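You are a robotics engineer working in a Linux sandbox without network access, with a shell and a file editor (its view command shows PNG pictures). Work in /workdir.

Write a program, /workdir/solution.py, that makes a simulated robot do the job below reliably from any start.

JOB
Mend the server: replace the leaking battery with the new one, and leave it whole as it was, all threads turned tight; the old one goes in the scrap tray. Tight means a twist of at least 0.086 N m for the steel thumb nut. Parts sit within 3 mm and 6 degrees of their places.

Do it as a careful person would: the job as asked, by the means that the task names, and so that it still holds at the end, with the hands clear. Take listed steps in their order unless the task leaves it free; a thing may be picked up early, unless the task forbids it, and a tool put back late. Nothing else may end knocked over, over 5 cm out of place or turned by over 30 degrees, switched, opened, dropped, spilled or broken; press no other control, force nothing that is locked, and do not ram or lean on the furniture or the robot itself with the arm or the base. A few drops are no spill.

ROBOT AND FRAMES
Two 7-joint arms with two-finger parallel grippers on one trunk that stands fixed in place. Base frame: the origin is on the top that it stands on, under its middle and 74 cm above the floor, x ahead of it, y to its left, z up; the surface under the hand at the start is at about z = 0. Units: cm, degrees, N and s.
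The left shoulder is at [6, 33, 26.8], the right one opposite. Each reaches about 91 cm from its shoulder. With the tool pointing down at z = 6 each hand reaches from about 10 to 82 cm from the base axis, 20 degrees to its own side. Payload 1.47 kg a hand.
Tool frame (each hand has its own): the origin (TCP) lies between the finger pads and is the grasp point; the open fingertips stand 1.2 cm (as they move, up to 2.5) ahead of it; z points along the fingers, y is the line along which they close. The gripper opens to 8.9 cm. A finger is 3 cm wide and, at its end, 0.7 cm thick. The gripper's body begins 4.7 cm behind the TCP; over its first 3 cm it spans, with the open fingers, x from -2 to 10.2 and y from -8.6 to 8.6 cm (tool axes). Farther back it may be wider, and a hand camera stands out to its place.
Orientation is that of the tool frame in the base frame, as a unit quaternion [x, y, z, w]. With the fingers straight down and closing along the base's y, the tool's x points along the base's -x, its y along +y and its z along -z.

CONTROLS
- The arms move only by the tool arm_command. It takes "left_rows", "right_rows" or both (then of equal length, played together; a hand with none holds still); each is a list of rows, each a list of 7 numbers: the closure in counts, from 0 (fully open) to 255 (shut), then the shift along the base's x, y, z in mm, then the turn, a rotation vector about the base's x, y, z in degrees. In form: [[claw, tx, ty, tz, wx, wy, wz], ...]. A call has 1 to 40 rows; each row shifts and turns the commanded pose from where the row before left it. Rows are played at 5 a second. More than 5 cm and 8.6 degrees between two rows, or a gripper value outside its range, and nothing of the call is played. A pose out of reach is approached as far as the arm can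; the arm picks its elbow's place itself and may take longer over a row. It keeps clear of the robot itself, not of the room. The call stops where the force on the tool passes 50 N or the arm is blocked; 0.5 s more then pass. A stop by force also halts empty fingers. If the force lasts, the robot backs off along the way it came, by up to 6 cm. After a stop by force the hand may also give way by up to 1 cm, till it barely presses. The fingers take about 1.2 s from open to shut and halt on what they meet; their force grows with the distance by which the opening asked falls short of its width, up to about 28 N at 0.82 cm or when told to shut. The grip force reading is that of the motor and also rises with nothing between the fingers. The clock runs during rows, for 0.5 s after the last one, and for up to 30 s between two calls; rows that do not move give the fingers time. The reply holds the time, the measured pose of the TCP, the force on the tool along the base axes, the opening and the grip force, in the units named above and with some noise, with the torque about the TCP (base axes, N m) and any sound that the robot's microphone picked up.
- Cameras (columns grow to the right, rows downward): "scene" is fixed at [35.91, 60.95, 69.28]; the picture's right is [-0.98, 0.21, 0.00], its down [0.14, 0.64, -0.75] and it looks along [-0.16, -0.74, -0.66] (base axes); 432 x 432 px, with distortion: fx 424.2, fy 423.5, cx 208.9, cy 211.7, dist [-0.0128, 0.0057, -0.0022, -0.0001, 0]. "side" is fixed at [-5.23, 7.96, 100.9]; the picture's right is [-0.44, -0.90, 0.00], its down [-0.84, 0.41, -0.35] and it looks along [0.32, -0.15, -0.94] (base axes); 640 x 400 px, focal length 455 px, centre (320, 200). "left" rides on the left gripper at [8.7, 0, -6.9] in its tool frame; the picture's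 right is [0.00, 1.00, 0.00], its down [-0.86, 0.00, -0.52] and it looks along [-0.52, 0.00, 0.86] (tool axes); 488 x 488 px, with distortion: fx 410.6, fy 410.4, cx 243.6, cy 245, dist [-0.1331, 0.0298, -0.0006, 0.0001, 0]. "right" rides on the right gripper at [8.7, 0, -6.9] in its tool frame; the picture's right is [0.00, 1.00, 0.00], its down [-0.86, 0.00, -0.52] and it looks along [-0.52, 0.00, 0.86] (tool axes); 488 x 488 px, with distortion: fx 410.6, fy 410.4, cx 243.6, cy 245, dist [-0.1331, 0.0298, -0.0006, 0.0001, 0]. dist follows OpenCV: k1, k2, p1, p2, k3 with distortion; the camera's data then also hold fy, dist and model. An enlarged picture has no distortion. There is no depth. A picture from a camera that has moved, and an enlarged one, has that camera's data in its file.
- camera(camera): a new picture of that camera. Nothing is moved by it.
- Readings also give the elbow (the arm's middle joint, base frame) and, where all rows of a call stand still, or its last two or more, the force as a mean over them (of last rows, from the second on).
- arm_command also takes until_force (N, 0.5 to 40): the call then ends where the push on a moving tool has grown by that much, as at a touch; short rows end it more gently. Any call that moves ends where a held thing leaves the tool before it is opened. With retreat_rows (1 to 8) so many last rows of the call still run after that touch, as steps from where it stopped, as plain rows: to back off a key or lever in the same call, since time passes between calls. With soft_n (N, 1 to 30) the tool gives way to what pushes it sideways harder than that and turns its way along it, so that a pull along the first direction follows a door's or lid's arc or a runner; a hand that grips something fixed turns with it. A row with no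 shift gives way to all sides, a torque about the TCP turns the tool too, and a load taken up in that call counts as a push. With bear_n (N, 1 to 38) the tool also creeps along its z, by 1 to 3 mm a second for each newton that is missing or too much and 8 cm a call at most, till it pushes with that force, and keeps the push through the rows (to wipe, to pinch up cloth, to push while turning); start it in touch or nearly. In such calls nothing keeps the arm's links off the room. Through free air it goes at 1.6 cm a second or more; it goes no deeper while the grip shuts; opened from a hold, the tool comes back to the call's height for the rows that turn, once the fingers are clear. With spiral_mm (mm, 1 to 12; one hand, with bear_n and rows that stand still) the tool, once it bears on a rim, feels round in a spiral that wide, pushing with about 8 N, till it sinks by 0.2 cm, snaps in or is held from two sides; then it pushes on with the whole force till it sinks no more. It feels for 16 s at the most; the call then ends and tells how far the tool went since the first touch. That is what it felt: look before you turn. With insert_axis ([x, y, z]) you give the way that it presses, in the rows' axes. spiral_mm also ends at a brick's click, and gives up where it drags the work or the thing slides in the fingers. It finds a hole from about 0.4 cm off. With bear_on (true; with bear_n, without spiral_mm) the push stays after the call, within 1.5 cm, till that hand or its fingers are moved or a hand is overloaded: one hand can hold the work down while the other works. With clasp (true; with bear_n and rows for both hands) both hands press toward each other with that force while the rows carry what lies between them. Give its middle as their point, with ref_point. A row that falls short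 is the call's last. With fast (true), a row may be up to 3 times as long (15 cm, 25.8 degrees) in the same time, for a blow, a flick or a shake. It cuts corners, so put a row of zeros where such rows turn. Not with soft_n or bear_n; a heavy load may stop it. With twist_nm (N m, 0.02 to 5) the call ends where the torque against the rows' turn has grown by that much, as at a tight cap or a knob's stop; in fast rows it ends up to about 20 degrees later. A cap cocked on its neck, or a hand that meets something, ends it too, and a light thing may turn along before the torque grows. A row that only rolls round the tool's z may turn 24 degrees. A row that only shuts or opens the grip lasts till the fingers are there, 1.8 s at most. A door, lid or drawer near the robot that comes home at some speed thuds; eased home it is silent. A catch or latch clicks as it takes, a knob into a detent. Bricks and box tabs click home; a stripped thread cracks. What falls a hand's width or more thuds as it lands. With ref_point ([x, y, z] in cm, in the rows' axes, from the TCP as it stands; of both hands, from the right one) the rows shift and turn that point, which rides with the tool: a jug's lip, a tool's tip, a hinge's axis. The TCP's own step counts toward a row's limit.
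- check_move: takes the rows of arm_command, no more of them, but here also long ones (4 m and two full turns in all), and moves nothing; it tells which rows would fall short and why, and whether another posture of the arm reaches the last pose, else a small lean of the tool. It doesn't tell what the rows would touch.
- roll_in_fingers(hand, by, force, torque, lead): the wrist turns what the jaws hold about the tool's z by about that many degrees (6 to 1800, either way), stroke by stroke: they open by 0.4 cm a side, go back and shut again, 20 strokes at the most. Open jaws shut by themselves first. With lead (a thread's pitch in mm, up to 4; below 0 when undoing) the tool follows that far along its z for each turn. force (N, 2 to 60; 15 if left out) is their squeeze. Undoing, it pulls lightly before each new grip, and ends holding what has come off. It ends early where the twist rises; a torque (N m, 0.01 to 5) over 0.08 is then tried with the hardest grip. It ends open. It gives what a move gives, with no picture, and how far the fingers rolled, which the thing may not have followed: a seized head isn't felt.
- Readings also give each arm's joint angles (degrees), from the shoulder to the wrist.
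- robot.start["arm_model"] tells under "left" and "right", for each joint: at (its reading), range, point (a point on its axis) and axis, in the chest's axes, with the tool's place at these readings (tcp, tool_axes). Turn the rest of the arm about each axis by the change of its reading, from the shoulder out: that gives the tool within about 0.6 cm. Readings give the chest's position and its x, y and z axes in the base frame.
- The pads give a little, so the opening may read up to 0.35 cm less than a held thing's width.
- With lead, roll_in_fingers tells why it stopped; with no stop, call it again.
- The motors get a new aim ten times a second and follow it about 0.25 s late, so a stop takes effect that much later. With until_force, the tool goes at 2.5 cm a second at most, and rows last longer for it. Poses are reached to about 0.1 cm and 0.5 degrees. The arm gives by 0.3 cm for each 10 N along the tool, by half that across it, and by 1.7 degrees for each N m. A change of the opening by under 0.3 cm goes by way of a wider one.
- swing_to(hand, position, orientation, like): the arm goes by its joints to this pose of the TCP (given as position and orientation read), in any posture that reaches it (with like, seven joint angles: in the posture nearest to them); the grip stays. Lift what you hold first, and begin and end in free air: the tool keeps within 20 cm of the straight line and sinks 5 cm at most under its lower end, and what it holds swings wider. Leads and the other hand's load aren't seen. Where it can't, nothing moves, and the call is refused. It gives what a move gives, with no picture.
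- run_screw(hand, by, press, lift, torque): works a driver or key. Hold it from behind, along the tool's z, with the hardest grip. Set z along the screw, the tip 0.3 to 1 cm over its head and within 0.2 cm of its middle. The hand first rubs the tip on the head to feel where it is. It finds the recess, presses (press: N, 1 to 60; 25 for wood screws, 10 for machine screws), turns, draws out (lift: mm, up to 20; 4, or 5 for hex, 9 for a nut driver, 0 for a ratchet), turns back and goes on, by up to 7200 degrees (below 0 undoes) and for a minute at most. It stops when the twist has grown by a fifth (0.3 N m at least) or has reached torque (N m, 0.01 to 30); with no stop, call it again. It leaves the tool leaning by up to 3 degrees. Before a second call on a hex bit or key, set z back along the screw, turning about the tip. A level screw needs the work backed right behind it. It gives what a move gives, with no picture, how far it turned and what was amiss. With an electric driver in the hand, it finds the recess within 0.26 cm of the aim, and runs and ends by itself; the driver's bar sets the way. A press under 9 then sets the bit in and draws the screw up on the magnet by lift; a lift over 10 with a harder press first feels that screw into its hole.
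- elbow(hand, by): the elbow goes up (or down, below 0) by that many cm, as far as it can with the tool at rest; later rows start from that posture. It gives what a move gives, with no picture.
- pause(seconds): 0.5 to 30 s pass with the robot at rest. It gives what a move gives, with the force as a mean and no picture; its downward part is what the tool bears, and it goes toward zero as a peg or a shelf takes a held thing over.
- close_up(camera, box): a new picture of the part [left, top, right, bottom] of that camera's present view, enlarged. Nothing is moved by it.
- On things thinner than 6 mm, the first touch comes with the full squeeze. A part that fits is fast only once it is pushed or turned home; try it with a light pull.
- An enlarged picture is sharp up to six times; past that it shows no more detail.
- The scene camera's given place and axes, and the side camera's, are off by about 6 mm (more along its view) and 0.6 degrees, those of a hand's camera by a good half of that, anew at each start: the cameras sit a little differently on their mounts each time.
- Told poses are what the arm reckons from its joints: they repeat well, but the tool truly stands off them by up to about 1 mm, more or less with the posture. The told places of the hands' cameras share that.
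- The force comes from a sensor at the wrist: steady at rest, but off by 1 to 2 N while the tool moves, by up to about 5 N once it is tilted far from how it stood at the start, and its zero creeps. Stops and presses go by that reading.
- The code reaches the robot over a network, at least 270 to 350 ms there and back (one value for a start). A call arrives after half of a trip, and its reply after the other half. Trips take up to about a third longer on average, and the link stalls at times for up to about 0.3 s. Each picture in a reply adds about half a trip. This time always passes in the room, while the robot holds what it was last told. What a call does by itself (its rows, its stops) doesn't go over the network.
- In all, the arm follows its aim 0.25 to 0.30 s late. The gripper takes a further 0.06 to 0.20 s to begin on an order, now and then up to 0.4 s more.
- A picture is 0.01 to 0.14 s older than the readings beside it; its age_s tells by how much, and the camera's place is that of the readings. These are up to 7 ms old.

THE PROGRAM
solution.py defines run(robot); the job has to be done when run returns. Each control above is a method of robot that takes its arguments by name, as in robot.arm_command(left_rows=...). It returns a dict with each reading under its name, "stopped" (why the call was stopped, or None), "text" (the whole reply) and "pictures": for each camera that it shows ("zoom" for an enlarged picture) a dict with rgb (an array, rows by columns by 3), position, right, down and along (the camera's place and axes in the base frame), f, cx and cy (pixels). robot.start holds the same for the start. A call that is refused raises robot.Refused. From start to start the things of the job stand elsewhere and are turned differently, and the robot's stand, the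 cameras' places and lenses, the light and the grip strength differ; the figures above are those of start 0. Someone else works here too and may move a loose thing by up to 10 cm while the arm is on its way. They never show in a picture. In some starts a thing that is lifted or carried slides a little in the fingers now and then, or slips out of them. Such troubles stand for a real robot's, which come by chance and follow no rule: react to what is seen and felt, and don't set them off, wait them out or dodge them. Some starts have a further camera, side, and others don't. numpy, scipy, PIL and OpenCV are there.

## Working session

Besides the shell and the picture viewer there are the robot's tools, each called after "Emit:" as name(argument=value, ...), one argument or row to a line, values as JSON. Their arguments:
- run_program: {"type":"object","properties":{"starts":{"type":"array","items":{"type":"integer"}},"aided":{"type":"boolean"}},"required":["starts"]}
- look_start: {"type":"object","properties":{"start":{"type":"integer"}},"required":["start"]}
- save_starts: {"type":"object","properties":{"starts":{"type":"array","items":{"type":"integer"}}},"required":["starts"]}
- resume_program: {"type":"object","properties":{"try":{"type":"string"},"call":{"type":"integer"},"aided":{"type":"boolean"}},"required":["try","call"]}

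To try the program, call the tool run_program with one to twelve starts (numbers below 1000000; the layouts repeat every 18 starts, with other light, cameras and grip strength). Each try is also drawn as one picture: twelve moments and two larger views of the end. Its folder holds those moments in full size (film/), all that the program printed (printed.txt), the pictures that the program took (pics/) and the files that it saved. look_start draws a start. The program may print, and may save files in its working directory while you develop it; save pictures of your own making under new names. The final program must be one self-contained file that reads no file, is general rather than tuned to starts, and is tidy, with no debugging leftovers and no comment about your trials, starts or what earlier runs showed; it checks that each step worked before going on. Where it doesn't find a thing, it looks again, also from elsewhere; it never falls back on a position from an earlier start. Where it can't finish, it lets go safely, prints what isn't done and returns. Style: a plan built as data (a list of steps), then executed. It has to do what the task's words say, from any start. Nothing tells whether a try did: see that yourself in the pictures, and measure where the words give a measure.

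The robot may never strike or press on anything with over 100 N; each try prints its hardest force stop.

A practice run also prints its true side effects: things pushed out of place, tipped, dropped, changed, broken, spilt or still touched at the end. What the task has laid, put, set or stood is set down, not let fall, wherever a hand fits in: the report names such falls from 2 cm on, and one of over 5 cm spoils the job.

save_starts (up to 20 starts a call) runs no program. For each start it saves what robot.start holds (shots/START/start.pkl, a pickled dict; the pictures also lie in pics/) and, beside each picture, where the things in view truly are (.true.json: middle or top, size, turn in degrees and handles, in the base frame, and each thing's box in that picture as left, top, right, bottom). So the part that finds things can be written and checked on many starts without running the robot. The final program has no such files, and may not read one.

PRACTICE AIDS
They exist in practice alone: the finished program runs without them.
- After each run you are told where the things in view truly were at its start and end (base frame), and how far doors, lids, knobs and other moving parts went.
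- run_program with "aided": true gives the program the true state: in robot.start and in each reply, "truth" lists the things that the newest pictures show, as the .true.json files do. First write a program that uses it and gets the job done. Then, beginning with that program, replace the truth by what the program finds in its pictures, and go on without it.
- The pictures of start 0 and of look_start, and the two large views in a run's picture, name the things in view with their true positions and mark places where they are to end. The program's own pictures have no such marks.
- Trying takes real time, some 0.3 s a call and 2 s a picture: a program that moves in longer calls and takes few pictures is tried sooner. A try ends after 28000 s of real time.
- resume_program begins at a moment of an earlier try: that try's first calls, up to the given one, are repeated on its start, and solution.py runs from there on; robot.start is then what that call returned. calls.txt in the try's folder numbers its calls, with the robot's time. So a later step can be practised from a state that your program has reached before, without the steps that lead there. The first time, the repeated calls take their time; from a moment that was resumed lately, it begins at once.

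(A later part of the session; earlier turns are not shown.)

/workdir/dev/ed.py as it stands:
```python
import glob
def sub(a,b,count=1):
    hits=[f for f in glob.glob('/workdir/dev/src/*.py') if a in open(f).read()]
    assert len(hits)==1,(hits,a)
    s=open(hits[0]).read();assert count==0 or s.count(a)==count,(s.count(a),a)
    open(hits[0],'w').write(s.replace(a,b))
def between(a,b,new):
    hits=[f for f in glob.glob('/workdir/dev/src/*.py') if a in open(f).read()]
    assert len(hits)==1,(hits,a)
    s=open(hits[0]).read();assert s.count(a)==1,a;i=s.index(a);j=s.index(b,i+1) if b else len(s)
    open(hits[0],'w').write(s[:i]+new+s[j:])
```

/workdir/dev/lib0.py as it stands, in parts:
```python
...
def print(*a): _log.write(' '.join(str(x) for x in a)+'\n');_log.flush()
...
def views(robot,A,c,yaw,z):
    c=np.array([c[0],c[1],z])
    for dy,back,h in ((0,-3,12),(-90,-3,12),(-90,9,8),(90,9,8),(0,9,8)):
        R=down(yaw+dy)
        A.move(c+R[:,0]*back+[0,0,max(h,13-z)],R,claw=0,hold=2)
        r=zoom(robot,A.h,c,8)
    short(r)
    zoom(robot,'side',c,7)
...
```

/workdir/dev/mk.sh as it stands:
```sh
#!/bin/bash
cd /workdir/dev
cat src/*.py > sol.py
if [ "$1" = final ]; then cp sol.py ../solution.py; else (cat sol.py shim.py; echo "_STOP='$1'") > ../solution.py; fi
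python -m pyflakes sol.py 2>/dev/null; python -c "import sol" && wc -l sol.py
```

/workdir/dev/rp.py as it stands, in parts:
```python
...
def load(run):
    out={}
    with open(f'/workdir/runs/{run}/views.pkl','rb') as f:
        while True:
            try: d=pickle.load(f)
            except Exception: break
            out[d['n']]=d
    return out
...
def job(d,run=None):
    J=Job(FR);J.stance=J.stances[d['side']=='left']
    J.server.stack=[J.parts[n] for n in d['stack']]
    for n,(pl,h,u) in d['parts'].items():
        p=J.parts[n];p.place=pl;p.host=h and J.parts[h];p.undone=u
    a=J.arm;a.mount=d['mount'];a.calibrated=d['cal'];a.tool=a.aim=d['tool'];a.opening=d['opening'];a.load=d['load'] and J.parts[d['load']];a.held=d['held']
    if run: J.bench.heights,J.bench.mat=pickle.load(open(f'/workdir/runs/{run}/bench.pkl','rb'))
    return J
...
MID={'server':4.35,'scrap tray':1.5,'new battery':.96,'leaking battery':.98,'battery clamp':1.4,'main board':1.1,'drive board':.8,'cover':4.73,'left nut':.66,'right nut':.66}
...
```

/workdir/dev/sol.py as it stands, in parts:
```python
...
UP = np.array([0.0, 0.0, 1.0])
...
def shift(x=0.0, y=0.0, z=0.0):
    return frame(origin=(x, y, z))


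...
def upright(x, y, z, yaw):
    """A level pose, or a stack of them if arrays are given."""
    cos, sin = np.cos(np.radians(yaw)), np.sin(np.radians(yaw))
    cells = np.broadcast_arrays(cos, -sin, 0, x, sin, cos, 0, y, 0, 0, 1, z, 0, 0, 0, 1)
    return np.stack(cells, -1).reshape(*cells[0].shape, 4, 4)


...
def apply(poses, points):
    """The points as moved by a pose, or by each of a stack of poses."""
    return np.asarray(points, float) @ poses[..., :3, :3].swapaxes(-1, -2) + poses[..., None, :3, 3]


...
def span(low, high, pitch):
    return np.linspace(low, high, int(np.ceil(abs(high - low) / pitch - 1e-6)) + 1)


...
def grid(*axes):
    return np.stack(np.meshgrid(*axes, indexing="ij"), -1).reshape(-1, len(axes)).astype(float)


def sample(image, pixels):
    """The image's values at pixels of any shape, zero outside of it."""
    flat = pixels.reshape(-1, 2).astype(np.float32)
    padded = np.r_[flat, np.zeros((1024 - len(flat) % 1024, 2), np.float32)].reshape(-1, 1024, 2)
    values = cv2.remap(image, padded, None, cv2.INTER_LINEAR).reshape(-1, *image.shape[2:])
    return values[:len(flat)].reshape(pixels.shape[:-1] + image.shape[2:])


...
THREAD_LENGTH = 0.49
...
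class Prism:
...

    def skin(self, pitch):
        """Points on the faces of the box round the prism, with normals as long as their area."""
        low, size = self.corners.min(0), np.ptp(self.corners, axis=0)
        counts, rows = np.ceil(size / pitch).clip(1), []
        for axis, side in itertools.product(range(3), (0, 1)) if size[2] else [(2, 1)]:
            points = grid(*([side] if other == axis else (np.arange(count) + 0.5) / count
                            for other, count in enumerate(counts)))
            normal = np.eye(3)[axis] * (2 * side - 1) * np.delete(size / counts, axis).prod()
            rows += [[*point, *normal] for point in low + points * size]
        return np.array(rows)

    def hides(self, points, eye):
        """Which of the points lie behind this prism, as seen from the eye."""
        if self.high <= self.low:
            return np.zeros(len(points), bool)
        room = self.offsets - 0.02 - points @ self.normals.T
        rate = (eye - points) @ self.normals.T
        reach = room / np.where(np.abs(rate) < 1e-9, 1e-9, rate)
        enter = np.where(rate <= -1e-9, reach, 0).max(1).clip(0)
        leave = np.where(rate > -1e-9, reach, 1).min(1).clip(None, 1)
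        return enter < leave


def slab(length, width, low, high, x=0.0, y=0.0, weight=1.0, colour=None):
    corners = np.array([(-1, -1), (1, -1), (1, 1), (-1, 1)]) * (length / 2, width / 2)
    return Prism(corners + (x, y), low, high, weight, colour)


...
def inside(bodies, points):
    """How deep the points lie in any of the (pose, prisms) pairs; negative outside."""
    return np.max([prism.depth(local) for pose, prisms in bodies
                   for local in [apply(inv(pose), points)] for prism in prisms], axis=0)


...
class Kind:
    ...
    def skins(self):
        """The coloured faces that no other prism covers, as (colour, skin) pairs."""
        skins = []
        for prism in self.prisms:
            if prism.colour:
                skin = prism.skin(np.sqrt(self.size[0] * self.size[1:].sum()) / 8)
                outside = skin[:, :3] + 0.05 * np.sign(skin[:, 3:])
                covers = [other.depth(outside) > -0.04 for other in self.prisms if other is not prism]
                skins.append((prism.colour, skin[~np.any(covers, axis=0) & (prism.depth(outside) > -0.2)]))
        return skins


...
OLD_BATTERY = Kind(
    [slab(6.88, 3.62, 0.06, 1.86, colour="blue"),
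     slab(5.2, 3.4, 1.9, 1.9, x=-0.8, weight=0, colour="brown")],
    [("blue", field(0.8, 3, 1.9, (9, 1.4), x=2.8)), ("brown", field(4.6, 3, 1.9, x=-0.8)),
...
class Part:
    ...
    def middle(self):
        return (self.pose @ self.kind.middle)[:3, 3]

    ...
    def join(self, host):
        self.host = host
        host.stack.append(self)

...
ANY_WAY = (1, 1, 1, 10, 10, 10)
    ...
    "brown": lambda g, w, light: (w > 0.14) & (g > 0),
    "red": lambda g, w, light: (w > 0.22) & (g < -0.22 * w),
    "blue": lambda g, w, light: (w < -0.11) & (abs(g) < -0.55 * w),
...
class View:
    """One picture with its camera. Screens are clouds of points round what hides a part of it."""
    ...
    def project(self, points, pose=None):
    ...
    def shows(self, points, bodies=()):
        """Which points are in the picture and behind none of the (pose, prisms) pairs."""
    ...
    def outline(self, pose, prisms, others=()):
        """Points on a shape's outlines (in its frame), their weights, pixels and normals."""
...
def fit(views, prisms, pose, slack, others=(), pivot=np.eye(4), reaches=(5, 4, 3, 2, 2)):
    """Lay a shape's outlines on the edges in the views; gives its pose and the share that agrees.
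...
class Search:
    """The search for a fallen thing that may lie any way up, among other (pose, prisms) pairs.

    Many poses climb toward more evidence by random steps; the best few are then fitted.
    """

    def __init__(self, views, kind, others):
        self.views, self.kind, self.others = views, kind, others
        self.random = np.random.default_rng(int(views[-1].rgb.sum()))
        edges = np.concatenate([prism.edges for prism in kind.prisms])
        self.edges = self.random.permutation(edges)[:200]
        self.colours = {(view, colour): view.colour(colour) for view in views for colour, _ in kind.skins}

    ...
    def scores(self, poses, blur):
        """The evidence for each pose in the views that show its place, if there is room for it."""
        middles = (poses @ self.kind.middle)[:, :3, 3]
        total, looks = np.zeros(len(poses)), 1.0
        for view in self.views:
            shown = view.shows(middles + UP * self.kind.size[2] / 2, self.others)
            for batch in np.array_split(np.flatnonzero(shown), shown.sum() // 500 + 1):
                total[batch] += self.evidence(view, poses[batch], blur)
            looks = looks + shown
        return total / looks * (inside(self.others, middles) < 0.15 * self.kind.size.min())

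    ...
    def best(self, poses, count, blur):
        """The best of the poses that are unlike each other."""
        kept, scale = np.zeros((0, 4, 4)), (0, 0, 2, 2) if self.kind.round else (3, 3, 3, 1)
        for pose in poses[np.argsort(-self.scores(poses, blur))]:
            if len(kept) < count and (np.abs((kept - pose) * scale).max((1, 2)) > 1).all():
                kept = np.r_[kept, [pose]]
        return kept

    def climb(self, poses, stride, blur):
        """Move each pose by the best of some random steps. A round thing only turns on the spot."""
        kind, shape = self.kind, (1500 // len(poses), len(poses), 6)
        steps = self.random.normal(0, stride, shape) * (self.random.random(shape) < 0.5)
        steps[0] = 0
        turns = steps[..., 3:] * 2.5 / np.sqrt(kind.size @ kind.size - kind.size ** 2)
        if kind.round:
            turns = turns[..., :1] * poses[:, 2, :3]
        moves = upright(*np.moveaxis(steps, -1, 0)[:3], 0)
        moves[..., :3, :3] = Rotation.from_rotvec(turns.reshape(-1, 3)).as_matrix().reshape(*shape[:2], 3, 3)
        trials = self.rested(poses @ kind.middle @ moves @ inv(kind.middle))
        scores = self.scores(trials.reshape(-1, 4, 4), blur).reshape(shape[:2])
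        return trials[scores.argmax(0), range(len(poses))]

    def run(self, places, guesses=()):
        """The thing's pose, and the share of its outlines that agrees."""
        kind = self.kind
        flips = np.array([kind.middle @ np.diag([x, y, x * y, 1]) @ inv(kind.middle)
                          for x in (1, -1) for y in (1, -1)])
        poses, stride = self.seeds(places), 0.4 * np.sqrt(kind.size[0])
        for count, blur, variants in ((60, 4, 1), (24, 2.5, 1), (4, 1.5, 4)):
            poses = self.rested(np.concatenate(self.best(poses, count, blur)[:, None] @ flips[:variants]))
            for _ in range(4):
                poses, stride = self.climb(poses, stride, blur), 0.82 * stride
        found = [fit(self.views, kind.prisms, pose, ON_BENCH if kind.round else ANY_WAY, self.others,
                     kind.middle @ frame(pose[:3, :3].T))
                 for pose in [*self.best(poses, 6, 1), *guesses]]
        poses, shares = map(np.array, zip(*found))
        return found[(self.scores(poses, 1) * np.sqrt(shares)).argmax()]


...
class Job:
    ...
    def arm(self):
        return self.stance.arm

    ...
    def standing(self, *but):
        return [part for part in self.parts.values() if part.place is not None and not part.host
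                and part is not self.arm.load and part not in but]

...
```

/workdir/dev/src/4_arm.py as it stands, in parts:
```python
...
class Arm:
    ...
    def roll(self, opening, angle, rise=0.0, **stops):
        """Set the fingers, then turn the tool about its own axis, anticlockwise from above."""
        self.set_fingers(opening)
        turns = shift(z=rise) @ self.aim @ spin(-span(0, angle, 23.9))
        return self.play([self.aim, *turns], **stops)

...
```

View /workdir/view/a.png

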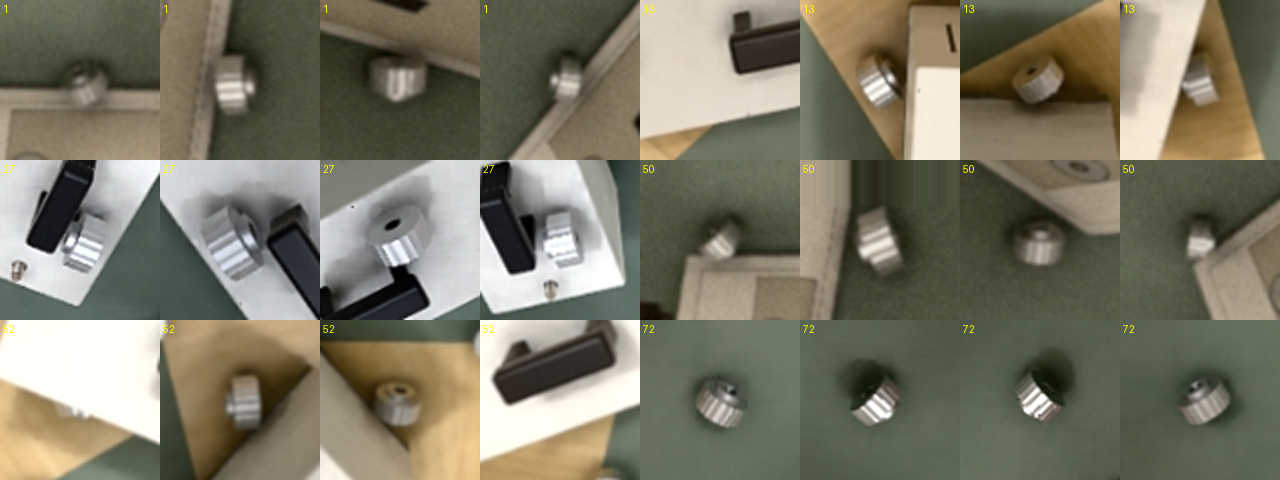

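```bash
cd /workdir/dev; cat > src/3b_locate.py <<'E'
class Search:
    """The search for a fallen thing that may lie any way up, among other (pose, prisms) pairs.

    Many poses climb toward more evidence by random steps; the best few are then fitted.
    """

    def __init__(self, views, kind, others):
        self.views, self.kind, self.others = views, kind, others
        self.random = np.random.default_rng(int(views[-1].rgb.sum()))
        self.edges = self.random.permutation(np.concatenate([prism.edges for prism in kind.prisms]))[:200]
        self.charts = {}

    def chart(self, view, colour, blur):
        """A view's grain, or where it has more of a colour than there is round about; both blurred."""
        if (view, colour, blur) not in self.charts:
            chart = view.colour(colour) if colour else view.grain * np.hypot(1, blur / 2)
            if colour:
                window = int(view.focal[0] * self.kind.size[0] / 10)
                chart = (chart - cv2.blur(chart, (window, window)).clip(0.4)) * view.clear
            self.charts[view, colour, blur] = cv2.GaussianBlur(chart.astype(np.float32), (0, 0), blur)
        return self.charts[view, colour, blur]

    def support(self, view, poses, points, along, blur):
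        """For each pose, how well a view's grain runs in these directions at these points."""
        pixels = view.project(apply(poses, points))
        x, y = np.moveaxis(view.project(apply(poses, points + 0.1 * along)) - pixels, -1, 0)
        grain = sample(self.chart(view, None, blur), pixels)
        return (grain[..., 0] * (y * y - x * x) - grain[..., 1] * 2 * x * y) / (x * x + y * y + 1e-9)

    def evidence(self, view, poses, blur):
        """How well a view bears out each pose, by outlines and colours, and by the ribs of a nut.

        A nut's steel mirrors the bench, so that it has its own colour only where it faces up.
        """
        points, along, *normals, weights = np.split(self.edges, (3, 6, 9, 12), axis=1)
        eyes = apply(inv(poses), [view.pose[:3, 3]])[:, 0]
        turning = np.not_equal(*(eyes @ normal.T > (points * normal).sum(1) for normal in normals))
        support = turning * self.support(view, poses, points, along, blur)
        score = np.ravel(support @ weights / (turning @ weights + 0.1 * weights.sum()))
        sizes = [np.sqrt(norm(skin[:, 3:], axis=1).sum()) for _, skin in self.kind.skins]
        for (colour, skin), size in zip(self.kind.skins, sizes):
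            areas = (eyes @ skin[:, 3:].T).clip(0) / norm(eyes, axis=1)[:, None]
            seen = sample(self.chart(view, colour, blur), view.project(apply(poses, skin[:, :3])))
            if self.kind.round:
                seen *= poses[:, 2, :3] @ skin[:, 3:].T > 0.7 * norm(skin[:, 3:], axis=1)
                seen += RIBS * (skin[:, 5] == 0) * self.support(view, poses, skin[:, :3], UP, blur)
            score += 3 * (areas * seen).sum(1) / size / sum(sizes)
        return score

    def scores(self, poses, blur):
        """The evidence for each pose in the views that show its place, if there is room for it."""
        middles = (poses @ self.kind.middle)[:, :3, 3]
        total, looks = np.zeros(len(poses)), 1.0
        for view in self.views:
            shown = view.shows(middles + UP * self.kind.size[2] / 2, self.others)
            for batch in np.array_split(np.flatnonzero(shown), shown.sum() // 500 + 1):
                total[batch] += self.evidence(view, poses[batch], blur)
            looks = looks + shown
        return total / looks * (inside(self.others, middles) < 0.15 * self.kind.size.min() - 0.5 * self.kind.round)

    def seeds(self, places, count=8000):
        """Poses to start from, over those of the places where the thing's colour shows."""
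        kind, random = self.kind, self.random
        points = np.concatenate([np.c_[places, np.full(len(places), z)] for z in span(0.8, 11.8, 1)])
        if kind.round:
            depth = inside(self.others, points)
            points = points[(depth < 0) & ((points[:, 2] < 1) | (inside(self.others, points - 1.3 * UP) > 0))]
            points = np.repeat(points, 8, axis=0) + random.uniform(-0.5, 0.5, (8 * len(points), 3))
        shown = np.array([view.shows(points, self.others) for view in self.views])
        hits = [sample(self.chart(view, kind.skins[0][0], 4) + 0.4, view.project(points)) for view in self.views]
        if kind.round:
            hits = [hit.clip(0) + 2 * sample(cv2.blur(norm(view.grain, axis=2), (21, 21)), view.project(points))
                    for hit, view in zip(hits, self.views)]
        odds = ((shown * hits).sum(0).clip(0) / (shown.sum(0) + 1)) ** 4 + 1e-9
        poses = upright(*random.choice(points, count, p=odds / odds.sum()).T, 0)
        poses[:, :3, :3] = Rotation.random(count, random_state=random).as_matrix()
        return poses @ inv(kind.middle)

    def best(self, poses, count, blur):
        """The best of the poses that are unlike each other."""
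        kept, scale = np.zeros((0, 4, 4)), (0, 0, 1, 1) if self.kind.round else (3, 3, 3, 1)
        for pose in poses[np.argsort(-self.scores(poses, blur))]:
            if len(kept) < count and (np.abs((kept - pose) * scale).max((1, 2)) > 1).all():
                kept = np.r_[kept, [pose]]
        return kept

    def climb(self, poses, stride, blur):
        """Move each pose by the best of some random steps."""
        kind, shape = self.kind, (1500 // len(poses), len(poses), 6)
        steps = self.random.normal(0, stride, shape) * (self.random.random(shape) < 0.5)
        steps[0] = 0
        turns = steps[..., 3:] * 2.5 / np.sqrt(kind.size @ kind.size - kind.size ** 2)
        moves = upright(*np.moveaxis(steps, -1, 0)[:3], 0)
        moves[..., :3, :3] = Rotation.from_rotvec(turns.reshape(-1, 3)).as_matrix().reshape(*shape[:2], 3, 3)
        trials = poses @ kind.middle @ moves @ inv(kind.middle)
        scores = self.scores(trials.reshape(-1, 4, 4), blur).reshape(shape[:2])
        return trials[scores.argmax(0), range(len(poses))]

    def run(self, places, guesses=()):
        """The thing's pose, and the share of its outlines that agrees."""
        kind = self.kind
        flips = np.array([kind.middle @ np.diag([x, y, x * y, 1]) @ inv(kind.middle)
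                          for x in (1, -1) for y in (1, -1)])
        poses, stride = self.seeds(places), 0.4 * np.sqrt(kind.size[0])
        for count, blur, variants in ((60, 4, 1), (24, 2.5, 1), (4, 1.5, 4)):
            poses = np.concatenate(self.best(np.array([*poses, *guesses]), count, blur)[:, None] @ flips[:variants])
            for _ in range(4):
                poses, stride = self.climb(poses, stride, blur), 0.82 * stride
        found = [fit(self.views, kind.prisms, pose, ANY_WAY, self.others, kind.middle)
                 for pose in [*self.best(poses, 6, 1), *guesses]]
        poses, shares = map(np.array, zip(*found))
        self.found = found
        return found[(self.scores(poses, 1) * np.sqrt(shares)).argmax()]


RIBS = 1.5
E
python - <<'E'
from ed import *
between('    def skin(self, pitch):','    def hides','''    def skin(self, pitch):
        """Points on the prism's faces, each with a normal as long as the area that it stands for."""
        def cells(length):
            count = max(np.ceil(length / pitch), 1)
            return (np.arange(count) + 0.5) / count

        low, size, height = self.outline.min(0), np.ptp(self.outline, axis=0), self.high - self.low
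        cap = low + grid(*map(cells, size)) * size
        rows = [[*point, z, *side * UP * size.prod() / len(cap)] for point in cap
                for z, side in [(self.high, 1), (self.low, -1)][:1 + (height > 0)]
                if self.depth(np.r_[point, z]) > -0.01]
        for corner, end, out in zip(self.outline, np.roll(self.outline, -1, 0), self.normals):
            wall = grid(cells(norm(end - corner)), cells(height))
            rows += [[*corner + along * (end - corner), self.low + up * height,
                      *out * norm(end - corner) * height / len(wall)] for along, up in wall if height > 0]
        return np.array(rows)

''')
sub('''skins.append((prism.colour, skin[~np.any(covers, axis=0) & (prism.depth(outside) > -0.2)]))''','''skins.append((prism.colour, skin[~np.any(covers, axis=0)]))''')
sub('''                outside = skin[:, :3] + 0.05 * np.sign(skin[:, 3:])
''','''                outside = skin[:, :3] + 0.05 * skin[:, 3:] / norm(skin[:, 3:], axis=1)[:, None]
''')
sub('''    [slab(6.88, 3.62, 0.06, 1.86, colour="blue"),
     slab(5.2, 3.4, 1.9, 1.9, x=-0.8, weight=0, colour="brown")],''','''    [slab(6.88, 3.62, 0.06, 1.86, colour="olive"),
     slab(5.4, 3.6, 1.9, 1.9, x=-0.7, weight=0, colour="brown"),
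     slab(1.4, 3.6, 1.9, 1.9, x=2.7, weight=0, colour="blue")],''')
sub('''    "red": lambda''','''    "olive": lambda g, w, light: (w > 0.25) & (g > 0.42 * w) & (light < 4.9),
    "red": lambda''')
E
./mk.sh ""; cat > t14.py <<'E'
from rp import *
A=pickle.load(open('drops.pkl','rb'))
def zview(z,d,k):
    im=cv2.imdecode(z['rgb'],1);n=int(488/k);s=n/488
    v=View(dict(z,rgb=cv2.resize(im,(n,n),interpolation=cv2.INTER_AREA),f=z['f']*s,cx=(z['cx']+.5)*s-.5,cy=(z['cy']+.5)*s-.5),d['mount']);return v
def setup(i):
    c=A[i];d=c['far'][0];J=job(d,c['run']);part=J.parts[c['name']];J.arm.load=None
    return c,J,part,[p.body for p in J.standing(part)],J.bench.places[ndimage.minimum_filter(J.bench.heights,5)<3]
def one(i):
    c,J,part,others,places=setup(i);t=time.time();out=[];pose=part.pose;T=c['truth']
    K=[float(a[2:]) for a in sys.argv if a[:2]=='-z']
    far=[view(x,False) for x in c['far']];close=[zview(z,d,K[0]) for z,d in zip(c['zoom'],c['close'])] if K and c['zoom'] else [view(x,False) for x in c['close']]
    for vs,r in ((far,max(17,norm(part.middle[:2]-T[1][:2])+2)),(close,3))[:1+(len(close)>1 and '-2' in sys.argv)]:
        cen=(pose@part.kind.middle)[:2,3]
        if r==3 and norm(cen-T[1][:2])>2: cen=np.array(T[1][:2])
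        S=Search(vs,part.kind,others);pose,sh=S.run(places[norm(places-cen,axis=1)<r],[pose] if r<5 else [J.server.pose@part.seat@shift(z=THREAD_LENGTH*part.kind.round)])
        e=norm((pose@shift(z=MID[c['name']]))[:3,3]-T[1]);tl=np.degrees(np.arccos(pose[2,2].clip(-1,1)))
        good=e<.3 and abs(tl-T[3])<10 if r==3 else e<1.2
        out.append('err %.2f tilt %.0f/%d share %.2f score %.2f %s'%(e,tl,T[3],sh,S.scores(pose[None],1)[0],'' if good else 'BAD'))
    return '%d %s %s %.0fs'%(i,c['name'][-5:],' | '.join(out),time.time()-t),pose
if __name__=='__main__':
    import multiprocessing as mp
    cv2.setNumThreads(0)
    ids=[int(a) for a in sys.argv[1:] if a[0]!='-'] or [i for i in range(len(A)) if ('nut' in A[i]['name'])==('-n' in sys.argv)]
    R=pickle.load(open('loc.pkl','rb'))
    with mp.Pool(2) as p:
        for i,(s,pose) in zip(ids,p.imap(one,ids)):
            R[i]=pose
            if 'BAD' in s or '-q' not in sys.argv: print(s,flush=True)
    pickle.dump(R,open('loc.pkl','wb'))
E
export OMP_NUM_THREADS=1 OPENBLAS_NUM_THREADS=1; timeout 550 python t14.py -n -2 -z1.7
```

```text
1877 sol.py
1 t nut err 0.24 tilt 89/90 share 0.54 score 0.49  6s
12 t nut err 17.03 tilt 122/0 share 0.34 score 0.27 BAD | err 0.31 tilt 101/0 share 0.30 score 0.29 BAD 12s
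13 t nut err 0.19 tilt 98/90 share 0.58 score 0.43  | err 0.08 tilt 90/90 share 0.72 score 0.47  11s
19 t nut err 17.08 tilt 43/0 share 0.37 score 0.40 BAD | err 0.15 tilt 2/0 share 0.69 score 0.50  11s
21 t nut err 0.05 tilt 1/0 share 0.77 score 0.70  | err 0.04 tilt 0/0 share 0.81 score 0.68  11s
23 t nut err 0.09 tilt 5/0 share 0.79 score 0.62  | err 0.11 tilt 3/0 share 0.81 score 0.61  9s
24 t nut err 0.10 tilt 2/0 share 0.75 score 0.69  | err 0.09 tilt 1/0 share 0.79 score 0.67  11s
26 t nut err 0.30 tilt 88/180 share 0.59 score 0.50  | err 0.27 tilt 1/180 share 0.74 score 0.62 BAD 12s
27 t nut err 0.13 tilt 90/90 share 0.71 score 0.46  | err 0.09 tilt 90/90 share 0.67 score 0.49  11s
28 t nut err 9.37 tilt 44/0 share 0.44 score 0.52 BAD | err 0.05 tilt 1/0 share 0.80 score 0.69  11s
31 t nut err 0.13 tilt 3/0 share 0.69 score 0.46  | err 0.11 tilt 2/0 share 0.70 score 0.50  11s
34 t nut err 0.10 tilt 1/0 share 0.74 score 0.51  | err 0.08 tilt 0/0 share 0.64 score 0.50  11s
35 t nut err 0.10 tilt 2/0 share 0.71 score 0.47  | err 0.08 tilt 1/0 share 0.68 score 0.50  11s
36 t nut err 0.06 tilt 2/0 share 0.85 score 0.64  | err 0.09 tilt 2/0 share 0.87 score 0.65  11s
39 t nut err 0.25 tilt 5/180 share 0.71 score 0.58  | err 0.29 tilt 4/180 share 0.73 score 0.59 BAD 11s
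40 t nut err 0.08 tilt 4/0 share 0.63 score 0.53  | err 0.07 tilt 0/0 share 0.55 score 0.48  11s
41 t nut err 0.11 tilt 2/0 share 0.77 score 0.56  | err 0.10 tilt 0/0 share 0.74 score 0.56  11s
42 t nut err 0.13 tilt 3/0 share 0.82 score 0.66  | err 0.12 tilt 1/0 share 0.83 score 0.62  11s
44 t nut err 0.07 tilt 3/0 share 0.68 score 0.49  | err 0.07 tilt 0/0 share 0.63 score 0.53  11s
45 t nut err 0.11 tilt 1/0 share 0.78 score 0.69  | err 0.07 tilt 0/0 share 0.69 score 0.70  11s
50 t nut err 0.27 tilt 87/90 share 0.55 score 0.59  | err 0.14 tilt 92/90 share 0.66 score 0.63  10s
51 t nut err 0.14 tilt 5/0 share 0.69 score 0.69  | err 0.12 tilt 1/0 share 0.74 score 0.76  11s
52 t nut err 12.86 tilt 96/90 share 0.47 score 0.45 BAD 5s
69 t nut err 0.07 tilt 25/27 share 0.69 score 0.50  | err 0.12 tilt 27/27 share 0.57 score 0.50  9s
70 t nut err 0.13 tilt 1/0 share 0.72 score 0.47  | err 0.07 tilt 2/0 share 0.63 score 0.52  10s
71 t nut err 0.38 tilt 2/180 share 0.81 score 0.65  | err 0.06 tilt 179/180 share 0.67 score 0.60  10s
72 t nut err 0.33 tilt 106/90 share 0.51 score 0.53  | err 0.15 tilt 91/90 share 0.69 score 0.59  11s
73 t nut err 0.14 tilt 75/0 share 0.45 score 0.33  | err 0.16 tilt 0/0 share 0.78 score 0.73  10s
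75 t nut err 0.11 tilt 2/0 share 0.70 score 0.53  | err 0.10 tilt 0/0 share 0.62 score 0.59  10s
76 t nut err 0.23 tilt 25/152 share 0.65 score 0.62  | err 0.21 tilt 29/152 share 0.63 score 0.74 BAD 10s
```

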